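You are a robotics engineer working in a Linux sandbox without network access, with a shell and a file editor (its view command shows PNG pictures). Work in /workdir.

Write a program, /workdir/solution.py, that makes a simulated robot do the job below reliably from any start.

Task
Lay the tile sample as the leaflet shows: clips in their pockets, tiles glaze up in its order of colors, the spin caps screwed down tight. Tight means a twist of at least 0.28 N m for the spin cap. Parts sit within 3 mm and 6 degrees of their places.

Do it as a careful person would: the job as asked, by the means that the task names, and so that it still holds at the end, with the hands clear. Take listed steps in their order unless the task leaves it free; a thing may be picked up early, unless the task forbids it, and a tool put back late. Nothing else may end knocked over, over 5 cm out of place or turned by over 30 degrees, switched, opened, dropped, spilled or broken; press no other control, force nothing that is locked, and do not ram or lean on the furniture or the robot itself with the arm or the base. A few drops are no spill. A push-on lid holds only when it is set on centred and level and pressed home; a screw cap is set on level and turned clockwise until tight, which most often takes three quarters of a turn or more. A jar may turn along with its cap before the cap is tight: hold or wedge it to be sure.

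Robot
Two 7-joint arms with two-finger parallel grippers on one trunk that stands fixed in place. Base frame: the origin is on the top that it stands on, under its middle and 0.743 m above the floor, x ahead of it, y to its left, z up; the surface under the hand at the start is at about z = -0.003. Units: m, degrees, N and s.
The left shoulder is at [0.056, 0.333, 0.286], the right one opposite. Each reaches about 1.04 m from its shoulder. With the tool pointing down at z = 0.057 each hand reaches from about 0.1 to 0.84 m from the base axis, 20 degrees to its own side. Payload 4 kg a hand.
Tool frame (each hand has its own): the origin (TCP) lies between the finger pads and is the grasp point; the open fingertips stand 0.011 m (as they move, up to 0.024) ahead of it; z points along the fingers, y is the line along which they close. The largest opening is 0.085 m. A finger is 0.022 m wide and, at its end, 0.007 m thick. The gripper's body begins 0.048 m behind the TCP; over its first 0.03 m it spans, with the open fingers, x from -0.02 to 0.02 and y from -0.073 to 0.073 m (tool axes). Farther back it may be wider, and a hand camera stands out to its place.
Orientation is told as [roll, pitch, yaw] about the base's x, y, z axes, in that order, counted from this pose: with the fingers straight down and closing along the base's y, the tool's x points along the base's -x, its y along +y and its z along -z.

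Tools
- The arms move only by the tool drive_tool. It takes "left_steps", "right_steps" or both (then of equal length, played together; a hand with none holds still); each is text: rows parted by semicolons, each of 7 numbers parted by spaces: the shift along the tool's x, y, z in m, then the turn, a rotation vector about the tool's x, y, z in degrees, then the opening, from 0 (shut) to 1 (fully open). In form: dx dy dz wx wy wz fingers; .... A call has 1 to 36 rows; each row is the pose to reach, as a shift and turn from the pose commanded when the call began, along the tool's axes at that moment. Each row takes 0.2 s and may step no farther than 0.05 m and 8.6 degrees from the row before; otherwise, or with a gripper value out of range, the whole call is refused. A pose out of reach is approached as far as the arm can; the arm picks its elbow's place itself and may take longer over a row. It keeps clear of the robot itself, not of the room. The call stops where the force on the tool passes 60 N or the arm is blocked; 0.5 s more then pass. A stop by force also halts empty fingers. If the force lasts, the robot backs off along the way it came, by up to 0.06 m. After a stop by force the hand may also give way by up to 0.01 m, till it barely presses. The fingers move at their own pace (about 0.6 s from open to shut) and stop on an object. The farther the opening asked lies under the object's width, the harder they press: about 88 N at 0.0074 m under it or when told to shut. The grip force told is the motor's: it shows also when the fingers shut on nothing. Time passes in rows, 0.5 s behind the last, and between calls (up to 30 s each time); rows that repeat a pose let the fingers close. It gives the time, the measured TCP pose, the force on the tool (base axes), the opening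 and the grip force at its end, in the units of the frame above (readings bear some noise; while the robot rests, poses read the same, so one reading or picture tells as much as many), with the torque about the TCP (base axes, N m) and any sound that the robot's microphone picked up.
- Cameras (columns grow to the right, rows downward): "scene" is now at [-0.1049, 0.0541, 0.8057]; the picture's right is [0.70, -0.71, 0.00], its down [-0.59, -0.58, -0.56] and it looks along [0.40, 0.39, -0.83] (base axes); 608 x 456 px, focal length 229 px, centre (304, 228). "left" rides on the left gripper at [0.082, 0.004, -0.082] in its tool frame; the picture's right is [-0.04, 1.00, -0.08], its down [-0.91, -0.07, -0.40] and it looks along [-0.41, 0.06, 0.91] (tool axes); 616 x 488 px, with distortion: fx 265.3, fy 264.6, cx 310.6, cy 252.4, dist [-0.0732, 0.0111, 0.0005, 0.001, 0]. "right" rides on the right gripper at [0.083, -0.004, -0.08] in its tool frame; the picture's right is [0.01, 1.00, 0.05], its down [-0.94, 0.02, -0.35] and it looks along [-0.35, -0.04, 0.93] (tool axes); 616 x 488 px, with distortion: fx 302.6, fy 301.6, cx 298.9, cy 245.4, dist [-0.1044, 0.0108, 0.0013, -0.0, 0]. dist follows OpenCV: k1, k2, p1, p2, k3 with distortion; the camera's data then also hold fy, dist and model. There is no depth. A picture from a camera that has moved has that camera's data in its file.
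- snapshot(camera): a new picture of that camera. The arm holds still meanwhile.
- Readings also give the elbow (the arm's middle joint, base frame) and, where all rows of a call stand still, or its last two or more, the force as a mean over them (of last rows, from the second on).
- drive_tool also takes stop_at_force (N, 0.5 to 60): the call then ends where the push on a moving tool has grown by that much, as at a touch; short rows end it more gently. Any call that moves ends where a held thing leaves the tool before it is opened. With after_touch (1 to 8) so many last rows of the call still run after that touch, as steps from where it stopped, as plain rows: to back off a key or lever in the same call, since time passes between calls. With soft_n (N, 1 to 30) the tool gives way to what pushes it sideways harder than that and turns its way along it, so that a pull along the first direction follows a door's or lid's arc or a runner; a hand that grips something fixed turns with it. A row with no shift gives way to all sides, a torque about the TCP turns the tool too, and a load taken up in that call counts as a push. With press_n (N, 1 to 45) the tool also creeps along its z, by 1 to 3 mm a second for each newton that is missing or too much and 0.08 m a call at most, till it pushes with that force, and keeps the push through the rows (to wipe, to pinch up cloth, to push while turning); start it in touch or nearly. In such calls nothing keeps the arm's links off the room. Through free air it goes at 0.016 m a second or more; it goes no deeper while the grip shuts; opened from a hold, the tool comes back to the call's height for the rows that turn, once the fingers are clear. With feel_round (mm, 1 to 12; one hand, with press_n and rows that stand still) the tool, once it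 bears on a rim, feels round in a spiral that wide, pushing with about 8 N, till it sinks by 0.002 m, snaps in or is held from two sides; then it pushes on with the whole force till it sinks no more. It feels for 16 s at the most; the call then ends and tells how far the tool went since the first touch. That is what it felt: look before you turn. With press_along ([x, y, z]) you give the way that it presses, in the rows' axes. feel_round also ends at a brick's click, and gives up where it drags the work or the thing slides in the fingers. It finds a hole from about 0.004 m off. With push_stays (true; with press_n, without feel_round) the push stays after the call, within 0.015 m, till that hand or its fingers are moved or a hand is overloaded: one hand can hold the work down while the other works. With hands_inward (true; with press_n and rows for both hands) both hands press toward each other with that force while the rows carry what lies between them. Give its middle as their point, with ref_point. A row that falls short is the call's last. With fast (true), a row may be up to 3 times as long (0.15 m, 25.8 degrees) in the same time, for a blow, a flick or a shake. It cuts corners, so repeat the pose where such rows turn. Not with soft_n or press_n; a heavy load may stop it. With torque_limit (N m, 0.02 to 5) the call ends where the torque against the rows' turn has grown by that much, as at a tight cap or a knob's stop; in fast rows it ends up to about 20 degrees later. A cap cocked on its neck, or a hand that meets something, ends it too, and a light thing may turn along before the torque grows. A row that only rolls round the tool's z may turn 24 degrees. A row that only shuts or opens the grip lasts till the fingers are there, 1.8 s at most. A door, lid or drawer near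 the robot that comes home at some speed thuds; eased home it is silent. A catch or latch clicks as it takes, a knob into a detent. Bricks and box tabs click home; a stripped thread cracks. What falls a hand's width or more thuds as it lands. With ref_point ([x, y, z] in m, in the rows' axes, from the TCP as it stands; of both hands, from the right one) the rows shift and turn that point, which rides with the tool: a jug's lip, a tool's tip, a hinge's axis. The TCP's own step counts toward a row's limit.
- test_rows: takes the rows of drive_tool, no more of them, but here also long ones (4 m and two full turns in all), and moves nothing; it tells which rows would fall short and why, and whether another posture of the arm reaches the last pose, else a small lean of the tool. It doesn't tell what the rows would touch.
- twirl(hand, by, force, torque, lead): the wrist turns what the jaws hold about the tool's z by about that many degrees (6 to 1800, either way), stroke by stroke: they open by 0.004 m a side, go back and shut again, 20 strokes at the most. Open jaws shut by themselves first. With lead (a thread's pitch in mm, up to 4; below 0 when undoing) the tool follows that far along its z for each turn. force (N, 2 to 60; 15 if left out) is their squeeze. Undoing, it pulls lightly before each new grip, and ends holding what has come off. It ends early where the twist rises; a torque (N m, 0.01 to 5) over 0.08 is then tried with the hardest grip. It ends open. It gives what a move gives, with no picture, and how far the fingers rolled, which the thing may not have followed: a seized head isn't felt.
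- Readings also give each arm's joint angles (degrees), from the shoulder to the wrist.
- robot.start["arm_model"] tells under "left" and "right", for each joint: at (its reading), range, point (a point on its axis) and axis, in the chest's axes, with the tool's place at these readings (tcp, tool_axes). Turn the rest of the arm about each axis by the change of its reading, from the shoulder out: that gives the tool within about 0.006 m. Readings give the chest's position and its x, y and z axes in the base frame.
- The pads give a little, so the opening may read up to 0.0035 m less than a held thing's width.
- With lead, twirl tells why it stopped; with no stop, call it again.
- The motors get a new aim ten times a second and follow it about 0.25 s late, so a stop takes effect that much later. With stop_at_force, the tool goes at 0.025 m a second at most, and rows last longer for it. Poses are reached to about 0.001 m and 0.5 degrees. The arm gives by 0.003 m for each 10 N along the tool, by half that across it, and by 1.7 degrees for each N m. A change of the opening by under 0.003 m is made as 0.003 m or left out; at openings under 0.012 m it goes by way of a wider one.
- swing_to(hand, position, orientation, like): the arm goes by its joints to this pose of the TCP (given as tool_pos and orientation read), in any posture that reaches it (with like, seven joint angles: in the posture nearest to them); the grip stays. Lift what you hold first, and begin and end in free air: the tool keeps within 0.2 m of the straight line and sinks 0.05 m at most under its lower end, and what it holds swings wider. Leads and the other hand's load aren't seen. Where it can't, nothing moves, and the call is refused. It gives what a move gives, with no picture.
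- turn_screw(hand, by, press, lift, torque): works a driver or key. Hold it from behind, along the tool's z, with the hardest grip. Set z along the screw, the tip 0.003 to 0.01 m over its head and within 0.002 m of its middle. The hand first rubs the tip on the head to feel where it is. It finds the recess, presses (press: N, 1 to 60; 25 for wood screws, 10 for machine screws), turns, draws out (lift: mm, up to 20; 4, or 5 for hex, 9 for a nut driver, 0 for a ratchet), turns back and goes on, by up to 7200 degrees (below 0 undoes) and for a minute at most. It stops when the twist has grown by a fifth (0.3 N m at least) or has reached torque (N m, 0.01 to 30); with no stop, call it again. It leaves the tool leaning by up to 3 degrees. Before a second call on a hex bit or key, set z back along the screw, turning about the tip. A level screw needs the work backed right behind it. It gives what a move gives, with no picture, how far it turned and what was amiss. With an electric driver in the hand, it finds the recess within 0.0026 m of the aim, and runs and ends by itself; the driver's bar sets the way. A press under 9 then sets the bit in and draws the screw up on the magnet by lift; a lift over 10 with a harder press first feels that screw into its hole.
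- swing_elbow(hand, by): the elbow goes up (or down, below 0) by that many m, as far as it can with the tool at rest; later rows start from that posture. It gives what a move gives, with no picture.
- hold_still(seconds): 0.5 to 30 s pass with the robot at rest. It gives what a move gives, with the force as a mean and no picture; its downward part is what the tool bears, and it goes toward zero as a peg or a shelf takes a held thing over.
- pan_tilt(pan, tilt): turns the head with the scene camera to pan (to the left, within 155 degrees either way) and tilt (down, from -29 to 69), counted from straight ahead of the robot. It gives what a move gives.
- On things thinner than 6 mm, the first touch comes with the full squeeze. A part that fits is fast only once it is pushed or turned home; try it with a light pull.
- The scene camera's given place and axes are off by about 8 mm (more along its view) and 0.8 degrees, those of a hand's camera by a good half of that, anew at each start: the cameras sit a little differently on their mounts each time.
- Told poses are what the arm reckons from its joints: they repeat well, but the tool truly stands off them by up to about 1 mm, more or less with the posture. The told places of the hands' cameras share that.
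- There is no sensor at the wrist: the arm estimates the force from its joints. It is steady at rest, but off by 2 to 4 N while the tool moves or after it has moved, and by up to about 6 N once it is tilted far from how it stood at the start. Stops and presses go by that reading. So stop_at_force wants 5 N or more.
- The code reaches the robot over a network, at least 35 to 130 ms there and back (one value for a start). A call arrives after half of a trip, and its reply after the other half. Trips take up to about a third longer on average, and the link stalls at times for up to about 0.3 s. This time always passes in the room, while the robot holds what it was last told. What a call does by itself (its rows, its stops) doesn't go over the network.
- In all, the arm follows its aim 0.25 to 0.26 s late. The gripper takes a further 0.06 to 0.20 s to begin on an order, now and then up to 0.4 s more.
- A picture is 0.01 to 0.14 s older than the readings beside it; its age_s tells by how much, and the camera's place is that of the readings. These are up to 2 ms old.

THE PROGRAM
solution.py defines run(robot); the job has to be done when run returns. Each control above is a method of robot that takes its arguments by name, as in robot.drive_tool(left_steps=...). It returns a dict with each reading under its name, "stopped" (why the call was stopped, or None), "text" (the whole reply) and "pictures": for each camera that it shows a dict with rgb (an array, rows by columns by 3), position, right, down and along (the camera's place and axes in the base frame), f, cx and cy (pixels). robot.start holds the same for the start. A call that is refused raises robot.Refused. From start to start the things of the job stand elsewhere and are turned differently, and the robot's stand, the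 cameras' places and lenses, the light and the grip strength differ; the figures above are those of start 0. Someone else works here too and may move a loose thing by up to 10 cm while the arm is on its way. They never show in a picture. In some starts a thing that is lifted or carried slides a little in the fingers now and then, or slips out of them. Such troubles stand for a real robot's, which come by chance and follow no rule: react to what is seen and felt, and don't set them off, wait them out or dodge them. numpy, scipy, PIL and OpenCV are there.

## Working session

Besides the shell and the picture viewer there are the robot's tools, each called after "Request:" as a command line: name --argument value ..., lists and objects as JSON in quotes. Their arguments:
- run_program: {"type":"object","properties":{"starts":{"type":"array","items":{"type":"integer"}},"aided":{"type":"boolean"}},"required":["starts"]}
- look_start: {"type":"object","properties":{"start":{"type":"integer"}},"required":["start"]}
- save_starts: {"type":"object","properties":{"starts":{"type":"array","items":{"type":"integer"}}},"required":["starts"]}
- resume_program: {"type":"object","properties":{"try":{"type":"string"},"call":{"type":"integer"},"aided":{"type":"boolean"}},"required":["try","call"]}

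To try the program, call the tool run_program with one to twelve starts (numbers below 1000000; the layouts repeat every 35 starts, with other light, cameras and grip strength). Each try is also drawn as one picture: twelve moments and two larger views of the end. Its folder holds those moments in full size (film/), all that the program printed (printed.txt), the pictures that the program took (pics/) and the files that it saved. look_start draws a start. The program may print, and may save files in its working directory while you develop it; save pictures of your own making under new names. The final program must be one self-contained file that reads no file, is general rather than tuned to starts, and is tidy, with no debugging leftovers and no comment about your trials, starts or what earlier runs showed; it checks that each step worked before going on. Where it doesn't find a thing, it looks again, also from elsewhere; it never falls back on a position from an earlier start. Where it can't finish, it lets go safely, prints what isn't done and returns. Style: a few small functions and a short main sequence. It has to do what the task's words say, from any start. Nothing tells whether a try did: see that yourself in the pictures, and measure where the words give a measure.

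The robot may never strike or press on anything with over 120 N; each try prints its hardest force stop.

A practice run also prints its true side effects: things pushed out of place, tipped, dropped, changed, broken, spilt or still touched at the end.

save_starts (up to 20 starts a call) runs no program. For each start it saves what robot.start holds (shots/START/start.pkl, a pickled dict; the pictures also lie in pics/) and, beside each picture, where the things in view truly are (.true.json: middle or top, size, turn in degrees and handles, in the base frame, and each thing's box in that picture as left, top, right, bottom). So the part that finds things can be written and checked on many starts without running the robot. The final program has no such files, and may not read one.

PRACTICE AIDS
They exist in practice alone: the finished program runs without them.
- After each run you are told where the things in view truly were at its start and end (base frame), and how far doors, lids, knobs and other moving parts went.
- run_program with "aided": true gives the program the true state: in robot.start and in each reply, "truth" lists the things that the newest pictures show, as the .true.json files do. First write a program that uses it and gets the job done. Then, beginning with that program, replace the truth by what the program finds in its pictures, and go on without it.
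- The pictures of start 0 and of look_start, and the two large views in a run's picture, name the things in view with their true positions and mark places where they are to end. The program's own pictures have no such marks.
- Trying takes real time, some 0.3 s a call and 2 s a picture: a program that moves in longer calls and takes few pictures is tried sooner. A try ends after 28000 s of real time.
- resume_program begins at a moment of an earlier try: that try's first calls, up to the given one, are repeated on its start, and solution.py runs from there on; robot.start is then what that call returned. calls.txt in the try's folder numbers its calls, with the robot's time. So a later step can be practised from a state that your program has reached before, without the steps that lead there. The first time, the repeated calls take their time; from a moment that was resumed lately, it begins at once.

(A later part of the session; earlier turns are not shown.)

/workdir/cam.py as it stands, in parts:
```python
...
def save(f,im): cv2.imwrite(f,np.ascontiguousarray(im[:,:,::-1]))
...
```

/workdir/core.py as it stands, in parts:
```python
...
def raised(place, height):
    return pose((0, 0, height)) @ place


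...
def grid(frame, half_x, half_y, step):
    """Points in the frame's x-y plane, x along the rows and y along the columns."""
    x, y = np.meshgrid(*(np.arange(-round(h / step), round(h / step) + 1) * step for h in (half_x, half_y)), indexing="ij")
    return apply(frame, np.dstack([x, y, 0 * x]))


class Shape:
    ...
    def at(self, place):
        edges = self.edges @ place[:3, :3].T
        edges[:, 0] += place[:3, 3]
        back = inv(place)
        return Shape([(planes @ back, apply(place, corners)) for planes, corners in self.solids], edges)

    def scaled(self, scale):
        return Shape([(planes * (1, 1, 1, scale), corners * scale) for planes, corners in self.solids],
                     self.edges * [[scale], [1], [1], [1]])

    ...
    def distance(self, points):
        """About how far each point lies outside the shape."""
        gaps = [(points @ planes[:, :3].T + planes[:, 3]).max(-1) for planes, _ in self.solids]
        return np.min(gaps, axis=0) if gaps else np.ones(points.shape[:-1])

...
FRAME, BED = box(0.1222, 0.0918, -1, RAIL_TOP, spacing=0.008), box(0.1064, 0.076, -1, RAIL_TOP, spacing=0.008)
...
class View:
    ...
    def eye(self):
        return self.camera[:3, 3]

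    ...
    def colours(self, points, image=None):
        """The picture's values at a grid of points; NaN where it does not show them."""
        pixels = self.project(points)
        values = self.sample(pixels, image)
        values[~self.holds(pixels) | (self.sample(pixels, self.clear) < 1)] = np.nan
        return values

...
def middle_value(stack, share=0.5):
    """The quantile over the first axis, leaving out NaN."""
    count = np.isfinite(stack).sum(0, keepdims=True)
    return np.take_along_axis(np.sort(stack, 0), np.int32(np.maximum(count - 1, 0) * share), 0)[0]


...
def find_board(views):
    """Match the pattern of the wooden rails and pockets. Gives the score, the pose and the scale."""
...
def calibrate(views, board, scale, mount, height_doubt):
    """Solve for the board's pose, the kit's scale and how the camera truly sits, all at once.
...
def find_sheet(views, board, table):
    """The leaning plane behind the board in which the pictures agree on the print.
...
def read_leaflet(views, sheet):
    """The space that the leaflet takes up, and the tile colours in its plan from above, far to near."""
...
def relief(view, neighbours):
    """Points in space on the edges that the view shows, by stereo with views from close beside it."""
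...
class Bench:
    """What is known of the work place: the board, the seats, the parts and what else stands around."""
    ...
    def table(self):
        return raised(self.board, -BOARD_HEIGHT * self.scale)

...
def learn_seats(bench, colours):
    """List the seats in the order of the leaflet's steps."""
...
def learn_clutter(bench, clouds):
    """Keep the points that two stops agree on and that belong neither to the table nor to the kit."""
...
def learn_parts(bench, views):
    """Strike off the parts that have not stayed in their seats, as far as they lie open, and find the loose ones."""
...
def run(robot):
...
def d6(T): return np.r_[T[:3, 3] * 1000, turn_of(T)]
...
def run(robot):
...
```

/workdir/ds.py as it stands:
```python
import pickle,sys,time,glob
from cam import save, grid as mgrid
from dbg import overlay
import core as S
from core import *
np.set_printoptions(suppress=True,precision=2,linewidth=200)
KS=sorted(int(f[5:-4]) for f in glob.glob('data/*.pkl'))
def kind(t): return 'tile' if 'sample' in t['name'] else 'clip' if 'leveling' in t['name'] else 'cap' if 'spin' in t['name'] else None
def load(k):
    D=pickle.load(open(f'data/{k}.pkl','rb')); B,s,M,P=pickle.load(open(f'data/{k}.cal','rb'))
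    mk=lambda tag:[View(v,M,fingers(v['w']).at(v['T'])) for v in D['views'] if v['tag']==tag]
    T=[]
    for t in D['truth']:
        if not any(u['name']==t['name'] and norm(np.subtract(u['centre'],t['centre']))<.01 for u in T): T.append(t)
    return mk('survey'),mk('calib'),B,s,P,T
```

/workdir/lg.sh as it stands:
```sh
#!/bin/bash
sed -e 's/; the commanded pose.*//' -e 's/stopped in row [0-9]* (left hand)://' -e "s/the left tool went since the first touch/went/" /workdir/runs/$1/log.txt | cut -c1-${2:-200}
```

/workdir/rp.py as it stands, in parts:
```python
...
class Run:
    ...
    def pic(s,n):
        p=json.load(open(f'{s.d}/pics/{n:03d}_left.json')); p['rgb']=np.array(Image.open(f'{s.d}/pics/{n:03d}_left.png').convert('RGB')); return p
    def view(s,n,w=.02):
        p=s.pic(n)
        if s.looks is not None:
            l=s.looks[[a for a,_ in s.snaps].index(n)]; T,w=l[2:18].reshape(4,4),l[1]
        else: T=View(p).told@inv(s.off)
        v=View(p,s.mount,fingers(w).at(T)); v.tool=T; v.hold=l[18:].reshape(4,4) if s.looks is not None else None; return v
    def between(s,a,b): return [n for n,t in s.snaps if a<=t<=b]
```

```bash
cd /workdir && cat > t47.py <<'E'
from rp import *
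import resource,cProfile,pstats
r=Run('038_start68'); ns=[n for n,t in r.snaps]; print(len(ns))
V=[r.view(n) for n in ns]; views=V[:36:3]; close=V[36:]
_,B,s=find_board(views); B,s,M,q=calibrate(views,B,s,np.eye(4),.01); B=raised(B,0.013-B[2,3]); B,s,M,q=calibrate(views+close,B,s,M,0); print(q,d6(B),s)
b=Bench(); b.board,b.scale=B,s; b.stand,cols=read_leaflet(views,find_sheet(views,B,b.table[2,3])); learn_seats(b,cols)
around = grid(b.table, 0.15, 0.3, 0.005); mosaic = middle_value([view.colours(around) for view in views])
b.neutral = np.nanmedian(mosaic[FRAME.scaled(s).at(B).distance(around) > 0.01], 0); print(b.neutral,resource.getrusage(0).ru_maxrss/1e3)
cProfile.run('learn_parts(b,views)','prof'); pstats.Stats('prof').sort_stats('cumtime').print_stats(14)
print([(p.name,round(p.score,2)) for p in b.parts],resource.getrusage(0).ru_maxrss/1e3)
t0=time.time(); C=[relief(V[i],V[i+1:i+3]) for i in range(0,36,3)]; learn_clutter(b,C); print(time.time()-t0,resource.getrusage(0).ru_maxrss/1e3)
E
python t47.py 2>&1 | cut -c1-170; free -m; cat /sys/fs/cgroup/memory.max /sys/fs/cgroup/memory.events 2>/dev/null; ls -l --time-style=full-iso runs/038_start68/ | cut -c25-; grep -h -m1 PLAN runs/038*/log.txt | awk '{print $NF}' | tr '\n' ' '
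```

```text
44
1.0 [329.22 364.13  13.    -0.04   0.05   2.08] 1.0121649041166128
[172.8  145.25 141.99] 369.06
Tue Jan  5 16:01:48 2027    prof

         28990794 function calls (28685598 primitive calls) in 72.558 seconds

   Ordered by: cumulative time
   List reduced from 283 to 14 due to restriction <14>

   ncalls  tottime  percall  cumtime  percall filename:lineno(function)
        1    0.000    0.000   72.558   72.558 {built-in method builtins.exec}
        1    0.000    0.000   72.558   72.558 <string>:1(<module>)
        1    0.000    0.000   72.558   72.558 /workdir/core.py:972(learn_parts)
        1    0.004    0.004   72.558   72.558 /workdir/core.py:565(find_parts)
 305199/3    0.136    0.000   72.443   24.148 {built-in method builtins.sorted}
      313    0.032    0.000   72.443    0.231 /workdir/core.py:539(candidates)
      310    0.004    0.000   53.551    0.173 /workdir/core.py:541(tried)
      310    0.081    0.000   53.524    0.173 /workdir/core.py:482(measure)
      310    0.060    0.000   37.701    0.122 /workdir/core.py:314(fit)
    14880    1.795    0.000   19.951    0.001 /workdir/core.py:288(match_edges)
   286056   12.122    0.000   17.458    0.000 /workdir/core.py:236(project)
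     1240    0.320    0.000   16.724    0.013 /workdir/core.py:335(robust_solve)
    18180    1.401    0.000   16.513    0.001 /workdir/core.py:273(outline)
    17670    0.226    0.000   16.394    0.001 /workdir/core.py:320(errors)


[('orange tile', np.float64(1.0)), ('white tile', np.float64(1.0)), ('green tile', np.float64(1.0)), ('blue tile', np.float64(1.0)), ('clip', np.float64(0.79)), ('clip', 
18.36269187927246 497.02
               total        used        free      shared  buff/cache   available
Mem:            3983         368        3308          13         549        3615
Swap:              0           0           0

    4062 1970-01-01 00:00:00.000000000 +0000 calls.txt
    4096 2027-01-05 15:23:13.205331435 +0000 film
 1609085 1970-01-01 00:00:00.000000000 +0000 film.png
     268 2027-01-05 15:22:42.238726635 +0000 log.txt
   13075 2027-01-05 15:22:30.141329618 +0000 looks.txt
    4096 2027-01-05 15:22:30.101370834 +0000 pics
       0 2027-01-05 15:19:41.849322520 +0000 printed.txt
   80420 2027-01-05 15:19:41.538970718 +0000 solution.py
472 585 575 560 615 585 484 548 491 646 540 
```

```bash
cd /workdir && dmesg 2>/dev/null | tail -3; ./lg.sh 038_start36 150 | grep -B7 -m1 TROUBLE; cat > t48.py <<'E'
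from rp import *
o=Image.new('RGB',(1232,976))
r=Run('038_start46'); ns=r.between(906,1030); print([(n,t) for n,t in r.snaps if n in ns[:6]])
o.paste(Image.fromarray(r.pic(ns[3])['rgb']),(0,0)); o.paste(Image.fromarray(r.pic(r.between(1025,1038)[-1])['rgb']),(616,0))
r=Run('038_start36'); ns=r.between(540,600)
o.paste(Image.fromarray(r.pic(ns[0])['rgb']),(0,488))
r=Run('038_start94'); ns=r.between(0,200); o.paste(Image.fromarray(r.pic(ns[9])['rgb']),(616,488))
o.save('o.png')
E
python t48.py; grep -h "left the tool" runs/0[23]*/printed.txt | grep -o "row [0-9]*" | sort -k2n | uniq -c | tr '\n' ';'; ./lg.sh 038_start94 170 | grep -E "parts|unreach"
```

```text
  probe -0.0 [-0.0 -0.0 0.0]
PLAN fetch white tile final 0.1 0.2 w 0.051 pitch 0 [-11.3 400.2 17.7 -81.6 0.0 -0.0] [-43.2 424.2 40.6 -46.3 0.0 -0.0] 436.9 real 690
  seen white tile 1.0 [-0.1 -0.2 0.1 -0.0 -0.0 -0.0]
  seen white tile 1.0 [-0.1 0.1 0.1 -0.0 -0.0 0.0]
  gripped 0.0507 0.051 [0.0 0.6 0.6 0.3 0.0 -0.1] [0.6, -0.4, -1.2]
  held 1.0 [0.1 -0.4 -0.4 0.1 0.1 0.1] 0.7 0.0507 
   !  the held thing left the tool
TROUBLE  the held thing left the tool
[(666, 917.5), (670, 921.2), (677, 929.8), (682, 937.4), (690, 951.2), (694, 955.4)]
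      2 row 1;      1 row 4;      1 row 5;      7 row 6;     18 row 7;      4 row 8;      3 row 9;      1 row 10;      1 row 12;      1 row 13;      1 row 18;      1 row 19;      2 row 23;      1 row 25;parts wh 1.00 or 1.00 bl 1.00 gr 0.98 cl 0.80 cl 0.75 cl 0.75 ca 0.94 ca 0.93 ca 0.82
  unreachable (row 28: the arm would meet the robot's body; short by 0.017 m and 0.0 degrees; no clear posture reaches the l 1
parts wh 1.00 bl 1.00 or 0.99 gr 0.97 cl 0.79 ca 0.94 ca 0.92 ca 0.82
  unreachable (row 27: the arm would meet the robot's body; short by 0.017 m and 0.0 degrees; no clear posture reaches the l 1
parts wh 1.00 bl 1.00 gr 0.99 or 0.99 cl 0.81 ca 0.91 ca 0.86 ca 0.80
  unreachable (row 27: the arm would meet the robot's body; short by 0.015 m and 0.0 degrees; no clear posture reaches the l 1
```

View /workdir/o.png

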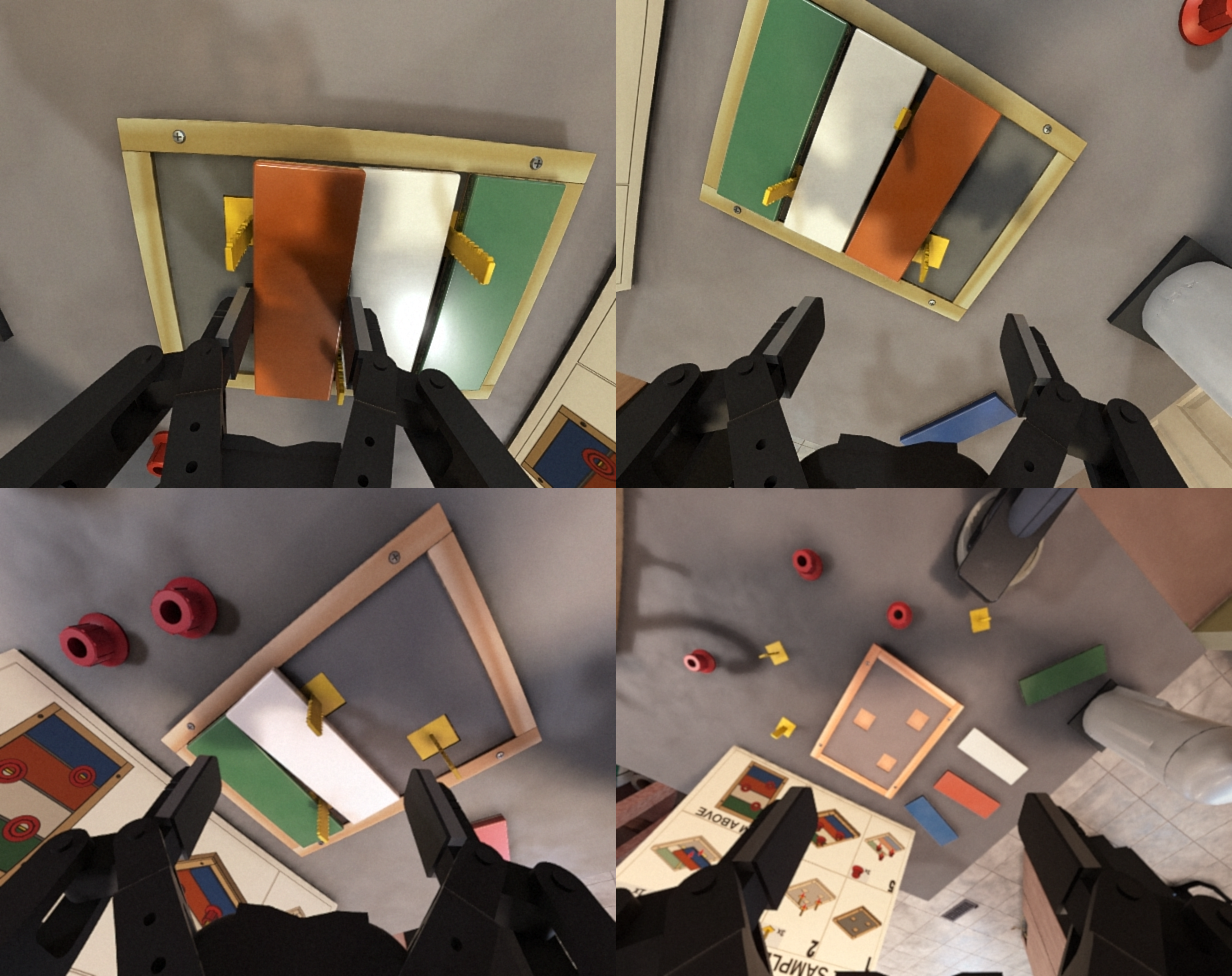

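```bash
cd /workdir && wc -l src/*.py && cat src/h_plan.py
```

```text
  156 src/a_geo.py
   59 src/b_models.py
  132 src/c_view.py
  102 src/d_board.py
  148 src/e_parts.py
  158 src/f_hand.py
  256 src/g_bench.py
  211 src/h_plan.py
  342 src/i_skills.py
   48 src/z_debug.py
 1612 total
# ---------------------------------------------------------------- choosing grips

Plan = collections.namedtuple("Plan", "cost grip goal final")


class Grip:
    """A way to take a part: `hold` is the part's pose in the tool frame."""

    def __init__(self, part, hold, width, cost):
        self.part, self.hold, self.width, self.cost = part, hold, width, cost
        self.opening = width + (0.006 if part.kind == "tile" else 0.013)

    def tool(self, place):
        return place @ inv(self.hold)

    def stoop(self):
        """How a clip or cap that is held from the side is set down: leaning so that it falls upright, or else lying."""
        lean = tilt_of(self.hold @ DOWN)
        angle = 0 if lean < 47 or self.part.kind == "tile" else lean - 28 if lean < 100 else LYING
        tilted = pose(turn=angle * unit(np.cross(UP, self.hold[2, :3])))
        return raised(tilted, -apply(tilted, self.part.skin)[:, 2].min())

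    @property
    def rest(self):
        return self.stoop if tilt_of(self.stoop) > 90 else np.eye(4)


def cheapest(plans, count=None):
    return sorted((plan for plan in plans if plan.cost < np.inf), key=lambda plan: plan.cost)[:count]


def alike_turns(part):
    """The turns about its axis that leave the part as it is."""
    return [turned(yaw) for yaw in range(0, 360, 15 if part.kind == "cap" else 180)]


def pinches(part, place):
    """Where the part can be pinched: frames at the height of the fingertips' lowest corner with y along
    the closing line, each with the part's width there and a cost."""
    if part.kind == "tile":
        return [(pose((x, 0, 0.0055)), 0.05, (x / 0.03) ** 2) for x in np.linspace(-0.04, 0.04, 9)]
    stem, foot = ({0: 0.0272}, {0: 0.04}) if part.kind == "cap" else ({0: 0.0025, 90: 0.0125}, {0: 0.032, 90: 0.028})
    fallen = tilt_of(place) > 45
    spots = [(x, 0, 0.007) for x in (-0.011, -0.007, 0.007, 0.011)] if fallen else [UP * (0.01 if part.kind == "cap" else 0.018)]
    return ([(turned(yaw) @ pose(spot), width, yaw / 30) for yaw, width in stem.items() for spot in spots]
            + [(turned(yaw) @ raised(DOWN, 0.012), width, 8) for yaw, width in foot.items() if fallen])


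def grips(part, frames, scale):
    for (frame, width, cost), turn, pitch in itertools.product(frames, alike_turns(part), range(-65, 66, 5)):
        rise = 0.011 * (np.cos(np.radians(pitch)) + abs(np.sin(np.radians(pitch))))
        tool = frame @ pose(rise * UP, (0, pitch, 0)) @ DOWN @ pose((0.011 - fingertip(width * scale)) * UP)
        yield Grip(part, inv(turn @ raised(tool, frame[2, 3] * (scale - 1))), width * scale, cost)


def strain(tool):
    """How awkward the pose is for the arm."""
    _, distance, _, facing, *lean = stance_of(tool)
    if not 0.25 < distance < 0.69 or abs(facing) > 165:
        return np.inf
    return (np.interp(distance, (0.25, 0.28, 0.6, 0.69), (1, 0, 0, 2)) + np.interp(abs(facing), (0, 85, 165), (0, 0.1, 7))
            + (norm(lean) / 25) ** 2)


def effort(bench, grip, tools):
    """The cost of having the hand at these poses: strain, nearness to things, and earlier tries at the same spot."""
    cost = max(strain(tool) for tool in tools)
    if cost == np.inf:
        return cost
    slack = min(bench.slack(tool, grip.opening, grip.part) for tool in tools)
    repeats = sum(abs(tools[0] - tool)[:3, 3].max() < 0.08 and abs(tools[0] - tool).max() < 0.25 for tool in bench.tried)
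    return cost + (6 + 1 / slack) * (1 - slack) ** 2 + 2 * repeats if slack > 0.1 else np.inf


def taking(grip, place):
    """The poses that the hand passes to take the part from that place, from the lowest up."""
    return [grip.tool(place), grip.tool(place) @ pose(-0.03 * UP), grip.tool(place) @ BACK]


def putting(grip, goal, final):
    """The poses that the hand passes to bring the part to the goal, from the lowest up."""
    if final and grip.part.kind == "cap":
        return [grip.tool(raised(goal, z) @ turned(-a)) for z, a in ((0, STROKE), (0, STROKE / 2), (0, 0), (0.06, 0))]
    return [grip.tool(raised(goal if final else goal @ grip.stoop, z)) for z in (0.008 * final, 0.03, 0.06)]


def takes(bench, part, place, frames):
    """The grips at those frames that can take the part from that place, the best first."""
    choices = list(grips(part, frames, bench.scale))
    for grip in choices:
        grip.cost += effort(bench, grip, taking(grip, place))
    return cheapest(choices)


def plans_to_seat(bench, seat, choices):
    known = {}
    for grip in choices:
        for goal in seat.place @ np.array(alike_turns(grip.part)):
            key = np.int32(np.round(grip.tool(goal) * 1000)).tobytes()
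            if key not in known:
                known[key] = effort(bench, grip, putting(grip, goal, True))
            yield Plan(grip.cost + 1.5 * known[key], grip, goal, True)


def plans_at_seat(bench, seat, part):
    return cheapest(plans_to_seat(bench, seat, grips(part, pinches(part, seat.place), bench.scale)))


def free_spots(bench, part):
    """A few clear places on the table among the kit, handy for the arm and near the part."""
    points = grid(bench.table, 0.3, 0.4, 0.02).reshape(-1, 3)
    points = points[bench.extent.find_simplex(points[:, :2]) >= 0]
    room = np.min([bench.room(points + z * UP, part) for z in (0.005, 0.04, 0.1, 0.16)], 0)
    distance = norm((points - SHOULDER)[:, :2], axis=1)
    cost = np.interp(distance, (0.1, 0.3, 0.55, 0.8), (3, 0, 0, 3)) + norm(points - part.place[:3, 3], axis=1) - 30 * room
    spots = []
    for point in points[cost.argsort()]:
        if len(spots) < 6 and all(norm(point - spot) > 0.06 for spot in spots):
            spots.append(point)
    return spots


def plans_to_table(bench, grip):
    part = grip.part
    for spot, yaw in itertools.product(free_spots(bench, part), range(0, 360, 20)):
        goal = pose(spot, yaw * UP)
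        room = bench.room(apply(goal, part.skin), part).min()
        if room > 0.008:
            cost = effort(bench, grip, putting(grip, goal, False)) + 0.02 / room + norm(spot - part.place[:3, 3])
            yield Plan(grip.cost + cost, grip, goal, False)


def plans_by_way_of_table(bench, seat, choices):
    """Ways to set a part down where the next grip can take it to the seat, or stand it up; the cost covers both moves."""
    part = choices[0].part
    seating = [Grip(part, plan.grip.hold @ turn, plan.grip.width, plan.cost) for turn in alike_turns(part)[::2]
               for plan in plans_at_seat(bench, seat, part)[:1 if part.kind == "cap" else 6]]
    for grip in dict.fromkeys(choices[:3] + list({grip.width: grip for grip in choices[::-1]}.values())):
        onward, count, toll = seating, 30, 2
        if tilt_of(grip.rest) > 45:
            onward, count, toll = [later for later in grips(part, pinches(part, grip.rest), bench.scale)
                                   if tilt_of(later.tool(grip.rest) @ DOWN) < 46 and tilt_of(later.rest) < 45], 70, 4
        for plan in cheapest(plans_to_table(bench, grip), count):
            costs = [later.cost + effort(bench, later, taking(later, plan.goal @ grip.rest)[:1]) for later in onward]
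            yield plan._replace(cost=plan.cost + min(costs, default=np.inf) + toll)


def corner(tile, goal):
    """Where a tile that is drawn lengthwise and then sideways to the goal changes its direction."""
    return tile.place @ pose((inv(tile.place) @ goal)[:3, 3] * (1, 0, 0))


def plans_to_drag(bench, tile):
    """Ways to draw a tile that cannot be pinched where it lies into the open, under the fingertips."""
    touches = takes(bench, tile, tile.place, [(pose(TILE_TOP * UP, yaw * UP), 0, 0) for yaw in range(0, 180, 20)])
    least = min(0.002, bench.room(apply(tile.place, tile.skin), tile).min() - 0.003)
    for along, across in itertools.product(np.linspace(-0.2, 0.2, 9), np.linspace(-0.08, 0.08, 5)):
        goal = tile.place @ pose((along, across, 0))
        way = straight(tile.place, corner(tile, goal)) + straight(corner(tile, goal), goal)
        if bench.extent.find_simplex(goal[:2, 3]) >= 0 and all(bench.room(apply(p, tile.skin), tile).min() > least for p in way):
            for later, grip in itertools.product(takes(bench, tile, goal, pinches(tile, goal)[1::3])[:1], touches[:24:3]):
                cost = effort(bench, grip, [grip.tool(place) for place in way]) + len(way) / 4
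                yield Plan(later.cost + grip.cost + cost + 2, grip, goal, False)


def plans(bench, seat):
    """Ways to get a part to the seat, the best first, or to clear away a tile that has fallen where it is in the way."""
    def choices(part):
        return takes(bench, part, part.place, pinches(part, part.place))

    near = [part for part in bench.loose if part.solid.distance(seat.place[None, :3, 3])[0] < 0.045]
    for tile in (part for part in near if part.kind == "tile" and part.name != seat.name):
        yield from cheapest(plan for grip in choices(tile)[:3] for plan in plans_to_table(bench, grip))
        yield from cheapest(plans_to_drag(bench, tile))
    options = [choices(part) for part in [part for part in near if part.name == seat.name] or bench.loose if part.name == seat.name]
    found, spare = list(plans_to_seat(bench, seat, itertools.chain(*options))), []
    for tile in (part for part in bench.loose if part.kind == "tile" and part.name == seat.name):
        found += plans_to_drag(bench, tile) if all(grip.cost > 4 for grip in options[0]) else []
    for option in filter(None, options):
        if all(plan.cost > option[0].cost + 3 for plan in found):
            found += plans_by_way_of_table(bench, seat, option)
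        else:
            spare.append(option)
    yield from cheapest(found)
    yield from cheapest(plan for option in spare for plan in plans_by_way_of_table(bench, seat, option))


def choose(hand, plans, what):
    """The first of the plans whose poses the arm reaches."""
    def reaches(leg):
        key = np.int32(np.round(leg[0] * 100)).tobytes()
        if key not in known and len(known) < 250:
            known[key] = hand.reaches(sweep(hand.aim, leg[-1], 0, 0.1) + leg[::-1])
            skipped.append(hand.why) if not known[key] else 0 #D
        return known.get(key)

    known = {}
    hand.raise_elbow()
    skipped = [] #D
    for plan in plans:
        legs = [putting(plan.grip, plan.goal, plan.final)]
        legs += [taking(plan.grip, plan.grip.part.place)] if what == "fetch" else []
        if all(map(reaches, legs)):
            log('PLAN', what, plan.grip.part.name, 'final' if plan.final else 'STAGE', round(plan.grip.cost, 1), round(plan.cost, 1), 'w', plan.grip.width, 'pitch', round(np.degrees(np.arcsin(-plan.grip.hold[0, 2]))), *[stance_of(leg[0]) * (1, 1e3, 1e3, 1, 1, 1) for leg in legs[::-1]], hand.reply['clock'], 'real', round(time.time() - T0)) #D
            log('  unreachable', *skipped[:1], len(skipped)) if skipped else 0 #D
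            return plan
    log('  unreachable', *skipped[:3], len(skipped)) #D
    raise Trouble(f"there is no way to {what} the part")
```

```bash
cd /workdir && cat src/i_skills.py
```

```text
# ---------------------------------------------------------------- handling the parts

def confirm(views, bench, part):
    """Measure a loose part from close by, and make sure that it is still there."""
    old = part.place #D
    on_table = tilt_of(part.place) < 0.5 and abs(part.place[2, 3] - bench.table[2, 3]) < 0.001
    seen = bench.measure(views, part, ON_LEVEL if on_table else ANY_WAY / 2)
    log('  seen', seen.name, round(seen.score, 2), d6(inv(old) @ seen.place)) #D
    if seen.score < 0.6:
        raise Trouble(f"the {part.name} is not where it was")
    part.place = seen.place


def approach(hand, bench, grip):
    """Bring the fingers close to the part, measuring it on the way, and give the pose that takes it."""
    part, hand.opening = grip.part, grip.opening
    travel(hand, bench, grip.tool(part.place) @ BACK)
    confirm([hand.look()], bench, part)
    hand.settle(grip.tool(part.place) @ pose(-0.035 * UP))
    confirm([hand.look()], bench, part)
    return grip.tool(part.place)


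def drag(hand, bench, plan):
    tile = plan.grip.part
    hand.feel(raised(approach(hand, bench, plan.grip), -0.004), 0.002)
    hand.press(8)
    for place in (corner(tile, plan.goal), plan.goal):
        hand.press(8, (place - tile.place)[:3, 3])
        tile.place = place
    lift_off(hand, bench)


def pick(hand, bench, grip):
    part, goal = grip.part, approach(hand, bench, grip)
    hand.settle(goal @ pose(-0.033 * UP))
    if hand.feel(goal, 0.004, 8):
        raise Trouble(f"the fingers met something beside the {part.name}")
    hand.settle(goal)
    hand.grip(grip.width - 0.01)
    log('  gripped', hand.read('width'), round(grip.width, 4), d6(inv(goal) @ hand.tool), hand.read('force')) #D
    if abs(hand.read("width") - grip.width) > 0.002:
        raise Trouble(f"the {part.name} is not in the fingers")
    error = inv(hand.tool) @ goal
    hand.load, hand.hold = part, pose(error[:3, 3] * (1, 0, 1), turn_of(error) * (0, 1, 0)) @ grip.hold
    hand.drive([raised(goal, 0.005), goal @ BACK], 0.012)
    check_load(hand, bench, hand.look())


def check_load(hand, bench, view):
    """Make sure that the part is in the fingers, and see whether it has slid."""
    def slide_from(guess, reaches=(5, 3, 2)):
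        place, share = fit([view], shape, hand.tool @ guess, np.array([0.004, 0.0003, 0.004, 0.3, 8, 0.3]), others, reaches)
        slide = inv(hand.tool) @ place
        return share, norm(apply(slide, shape.corners()) - shape.corners(), axis=1).max(), slide

    part, others = hand.load, bench.others(hand.load)
    shape = (HELD_TILE.scaled(bench.scale) if part.kind == "tile" else part.shape).at(hand.hold)
    fits = [slide_from(pose(sag * UP, (0, angle, 0))) for sag in (0, 0.002, 0.004) for angle in (0, -3, 3, -6, 6)]
    log('  held? %.2f' % max(f[0] for f in fits), hand.read('width')) if max(f[0] for f in fits) < 0.5 else 0 #D
    fits = [found for found in fits + [slide_from(np.eye(4), (14, 8, 5, 3, 2))] if found[0] > (0.5 if found[1] > 0.0035 else 0.25)]
    if not fits:
        raise Trouble(f"the {part.name} has slipped")
    share, moved, slide = max(fits, key=lambda found: found[0] - 12 * min(found[1], 0.012))
    log('  held', round(share, 2), d6(slide), round(moved * 1e3, 1), hand.read('width'), 'SLID' if moved > 0.0035 else '') #D
    if moved > 0.0035:
        hand.hold = slide @ hand.hold
    part.place = hand.tool @ hand.hold


def board_shift(view, bench):
    """How the board appears moved in this view, as the arm's small errors change with its posture."""
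    freedom = np.array([0.001, 0.001, 0.001, 0.2, 0.2, 0.2])
    board, share = fit([view], BOARD_LINES.scaled(bench.scale), bench.board, freedom, bench.others())
    log('  board', round(share, 2), d6(inv(bench.board) @ board)) if share < 0.85 else 0 #D
    if share < 0.6:
        raise Trouble("the board is not where it was")
    return board @ inv(bench.board)


def take_aim(hand, bench, goal):
    """Look at the load and the board together, and give the goal as it appears from here."""
    view = hand.look()
    check_load(hand, bench, view)
    return board_shift(view, bench) @ goal


def inspect(hand, bench, seat, views=()):
    """Measure the seat's part, in the given views or from other sides, and give its pose in the seat's frame."""
    part, side = seat.part, np.copysign(80, stance_of(hand.aim)[3])
    freedom = np.array({"clip": ANY_WAY / 1.5, "tile": (0.002, 0.002, 0.0005, 0.5, 0.5, 3), "cap": (0.001, 0.001, 0.003, 1, 1, 0)}[part.kind])
    for view in itertools.chain(views, tour(hand, bench, seat.place, [(0.1 * UP, facing, 0) for facing in (side, 0, -side)])):
        shift = board_shift(view, bench)
        seen = bench.measure([view], part, freedom, shift)
        log('  AFTER', seen.name, round(seen.score, 2), d6(inv(shift @ seat.place) @ seen.place)) #D
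        if seen.score > 0.55:
            part.place = inv(shift) @ seen.place
            return inv(seat.place) @ part.place
    if part.kind != "cap" and not seat.done:
        seat.part = None
    raise Trouble(f"the {part.name} is not in its seat")


def set_down(hand, bench, plan):
    goal = plan.goal @ plan.grip.stoop
    travel(hand, bench, hand.bringing(raised(goal, 0.06)))
    hand.feel(hand.bringing(raised(goal, 0.006)), 0.005, 8) or hand.feel(hand.bringing(raised(goal, -0.01)))
    release(hand, bench)
    plan.grip.part.place = plan.goal @ plan.grip.rest


def seat_clip(hand, bench, goal):
    """Touch the pocket's rim with the clip's foot, then press it in until it stands lower than that."""
    def height(place, **options):
        hand.drive([raised(hand.aim, 0.003), hand.bringing(raised(place, 0.007))])
        hand.settle(hand.bringing(raised(place, 0.0045)))
        z = hand.press(8, **options)
        log('  press', options, d6(inv(goal) @ hand.tool @ hand.hold), hand.read('force')) #D
        return z

    hand.drive([hand.bringing(raised(goal, 0.01))], 0.012)
    aim = take_aim(hand, bench, goal)
    on_rim = height(aim @ pose((0.004, 0.004, 0)))
    if not any(on_rim - height(aim, **options) > 0.0013 for options in ({}, {"feel_round": 2}, {"feel_round": 4})):
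        raise Trouble("the clip does not sink into its pocket")


def lay_tile(hand, bench, goal):
    """Lower the tile askew between the clips' blades, square it, and let it down."""
    way = max((-1, 1), key=lambda sign: bench.clips.distance(apply(raised(goal, 0.02) @ turned(6 * sign), hand.load.skin)).min())
    hand.drive([hand.bringing(raised(goal, z) @ turned(way * yaw)) for z, yaw in ((0.06, 6), (0.016, 6), (0.014, 1.5))], 0.01)
    aim = take_aim(hand, bench, goal)
    hand.settle(hand.bringing(raised(aim, 0.013)))
    log('  square', d6(inv(aim) @ hand.tool @ hand.hold)) #D
    hand.feel(hand.bringing(raised(aim, -0.004)))
    log('  touch', d6(inv(aim) @ hand.tool @ hand.hold), hand.read('force')) #D


def stroke(hand, angle):
    """Turn the held cap clockwise, following its thread with a slight push. A full stroke ends where the cap jams."""
    start = raised(hand.aim @ hand.hold, -0.0007 * angle / STROKE)
    turns = np.linspace(0, angle, 2 + int(abs(angle) / 7.5))[1:]
    limit = {"torque_limit": 0.6} if angle == STROKE else {}
    hand.drive([hand.bringing(raised(start, -LEAD * a / 360) @ turned(-a)) for a in turns], **limit)
    log('   stopped', hand.reply['stopped'][:20]) if hand.reply['stopped'] else 0 #D


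def start_cap(hand, bench, goal):
    """Lower the cap over the blade until it meets the thread."""
    def threaded(**options):
        if options:
            hand.press(8, **options)
        hand.feel(raised(hand.aim, goal[2, 3] + 0.005 - (hand.aim @ hand.hold)[2, 3]), 0.002)
        log('  touch', options, d6(inv(aim) @ hand.tool @ hand.hold), hand.read('force')) #D
        return (hand.tool @ hand.hold - goal)[2, 3] < 0.026 * bench.scale

    hand.drive([hand.bringing(raised(goal, 0.043 * bench.scale))], 0.012)
    aim = take_aim(hand, bench, goal)
    hand.settle(hand.bringing(raised(aim, 0.038 * bench.scale)))
    if not (threaded() or threaded(feel_round=4)):
        raise Trouble("the cap does not go over the blade")


def check_clip(hand, bench, seat):
    return in_pocket(inspect(hand, bench, seat))


def bed_tile(hand, bench, seat, tries=10, tolerance=0.003):
    """Feel the height of the tile's ends; slide one that rides on a rail or is off its place home under the fingertips."""
    def touch_spot(end):
        spots = np.array([(end, -0.009, TILE_TOP), (end, 0.009, TILE_TOP)]) * bench.scale
        spot = spots[bench.clips.distance(apply(tile.place, spots) + 0.02 * UP).argmax()]
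        return apply(tile.place, spot), apply(seat.place, spot) - apply(tile.place, spot)

    def lies_right(spot, home):
        right = probe(hand, bench, spot) < 0.0013 and norm(home) < tolerance
        if not right:
            step = unit(home) * min(norm(home), 0.006)
            hand.press(10, step + 0.001 * unit(home))
            tile.place = pose(step) @ tile.place
            log('  RUBBED', home * 1e3, hand.read('force')) #D
        lift_off(hand, bench)
        return right

    tile = seat.part
    for _ in range(tries):
        offset = inspect(hand, bench, seat)
        tile.place = seat.place @ pose(offset[:3, 3] * (1, 1, 0), turn_of(offset) * UP)
        if all(lies_right(*end) for end in sorted(map(touch_spot, (-0.057, 0.057)), key=lambda end: -norm(end[1]))):
            return True
    return False


def turn_cap(hand, plan, gap, phase, steps, limit):
    """Grip the cap that stands so high over its goal, turn it step by step until the twist passes the limit, and let go.
    Gives the angle turned and the twist at the end, which is what the arm is relieved of as the fingers open."""
    plan.grip.part.place = raised(plan.goal, gap)
    hand.drive([hand.bringing(raised(plan.goal, gap) @ turned(run_up - phase)) for run_up in (4, 4, 0)], 0.01)
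    free, angle = hand.twist, 0
    hand.grip(plan.grip.width - 0.01)
    trace = [hand.twist - free] #D
    for step in steps:
        stroke(hand, step)
        angle += step
        trace.append(hand.twist - free) #D
        if hand.twist - free > limit:
            break
    at, f = d6(inv(plan.goal) @ hand.tool @ hand.hold), hand.read('force') #D
    strained = hand.twist
    hand.grip(plan.grip.opening)
    log('  turn', round(angle), round(gap * 1e3, 1), round(strained - hand.twist, 2), '|', *[round(100 * t) for t in trace], f, at) #D
    return angle, strained - hand.twist


def screw(hand, plan, gap):
    """Give the cap some strokes, in small steps near the tiles. Tells whether it has held tight in two in a row."""
    done, last, limit = 0, 0, TIGHT
    for _ in range(6 if gap > 0.006 else 18):
        steps = [STROKE] if gap > 0.003 else [3.75] * 12
        angle, twist = turn_cap(hand, plan, gap, done % 45, steps, limit)
        if min(last, twist) >= TIGHT:
            return True
        limit += 0.07 * (angle < sum(steps) and twist < TIGHT)
        done, last, gap = done + angle, twist, max(gap - LEAD * angle / 360, 0)
    return False


def reach_over(hand, bench, seat):
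    """Bring the open hand over a cap that is on its clip, and give the plan for turning it."""
    plan = choose(hand, plans_at_seat(bench, seat, seat.part), "reach")
    hand.opening, hand.hold = plan.grip.opening, plan.grip.hold
    travel(hand, bench, hand.bringing(raised(plan.goal, 0.06)))
    return plan


def tighten(hand, bench, seat):
    """Screw the cap down until it lies on the tiles and holds against the twist asked for.
    One that jams high on its thread is turned back first."""
    plan = reach_over(hand, bench, seat)
    above, tight = hand.aim, False
    for _ in range(10):
        gap = inspect(hand, bench, seat, [hand.look()])[2, 3]
        if tight and gap < 0.006:
            return True
        travel(hand, bench, above)
        if tight:
            turn_cap(hand, plan, gap, STROKE, [-STROKE], np.inf)
        tight = screw(hand, plan, gap)
        hand.drive([raised(hand.aim, 0.03), above], 0.012)
    raise Trouble("a cap does not get tight")


def recheck(hand, bench):
    """Make sure that the caps have not dragged a tile off its bed, or slide it home and tighten them again.
    Gives the seats of the tiles that stay off it."""
    for _ in range(3):
        astray = [seat for seat in bench.seats if seat.part.kind == "tile" and not bed_tile(hand, bench, seat, 1, np.inf)]
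        if not astray:
            break
        log('RECHECK FAILED') #D
        for seat in (seat for seat in bench.seats if seat.name == "cap"):
            tighten(hand, bench, seat)
    return astray


def fill(hand, bench, seat):
    """Take the next step for that seat: bring its part nearer, fit it in, or finish it."""
    if seat.part:
        seat.done = {"clip": check_clip, "tile": bed_tile, "cap": tighten}[seat.part.kind](hand, bench, seat)
        seat.part, bench.tried = (seat.part, []) if seat.done else (None, bench.tried)
        return
    plan = choose(hand, plans(bench, seat), "fetch")
    part = plan.grip.part
    bench.tried.append(plan.grip.tool(part.place))
    if plan.grip.width == 0:
        return drag(hand, bench, plan)
    pick(hand, bench, plan.grip)
    if not plan.final:
        return set_down(hand, bench, plan)
    travel(hand, bench, hand.bringing(raised(plan.goal, 0.06)))
    {"clip": seat_clip, "tile": lay_tile, "cap": start_cap}[part.kind](hand, bench, plan.goal)
    seat.part, part.place, hand.load = part, seat.place, None
    if part.kind == "cap":
        part.place = raised(seat.place, (hand.tool @ hand.hold - seat.place)[2, 3])
        stroke(hand, STROKE)
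    release(hand, bench)


def let_go(hand, bench):
    """Put down whatever the hand still holds, on a free spot or else straight below, and lift the hand clear."""
    log('let go', hand.read('width'), hand.read('finger_force'), hand.read('force'), d6(hand.tool)[:3], hand.reply['clock']) #D
    if hand.load and hand.read("width") > max(hand.opening + 0.004, 0.0015):
        hand.look() #D
        grip = Grip(hand.load, hand.hold, hand.read("width"), 0)
        with contextlib.suppress(Trouble):
            hand.drive([raised(hand.aim, max(bench.board[2, 3] + 0.06 - (hand.aim @ hand.hold)[2, 3], 0))], 0.01)
            return set_down(hand, bench, choose(hand, cheapest(plans_to_table(bench, grip)), "put down"))
        hand.feel(raised(hand.aim, bench.table[2, 3] - hand.aim[2, 3]), 0.004, 8)
    if hand.load or hand.aim[2, 3] < 0.15:
        release(hand, bench)


def work(hand, bench):
    """Fill the seats in their order."""
    for _ in range(50):
        checkpoint(hand, bench) #D
        if not bench.waiting:
            for seat in recheck(hand, bench):
                seat.done = False
            return
        fill(hand, bench, bench.waiting[0])
    raise Trouble("the work does not get on")


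def attempt(robot, hand, bench, spread):
    """Look over the work place, from stops spread that wide, and do what is still to be done."""
    let_go(hand, bench)
    if bench.seats:
        learn_parts(bench, list(overview(hand, bench, spread)))
    else:
        spot_board(robot, hand, bench)
        survey(hand, bench)
    work(hand, bench)


def run(robot):
    hand, bench = Hand(robot), Bench()
    get_ready(robot, hand)
    for spread in (1, 1, 1.3, 0.7) * 4:
        try:
            attempt(robot, hand, bench, spread)
            break
        except (Trouble, robot.Refused) as trouble:
            print(f"Looking again, as {trouble}.")
            if give_up(hand, trouble): break #D
    with contextlib.suppress(Trouble, robot.Refused):
        let_go(hand, bench)
        travel(hand, bench, lookout(bench.board[:3, 3] + 0.3 * UP, 0))
    undone = [seat.name for seat in bench.waiting] if bench.seats else ["all parts"]
    print("Not in place: " + ", ".join(undone) if undone else "The tile sample is laid and the caps are tight.")
```

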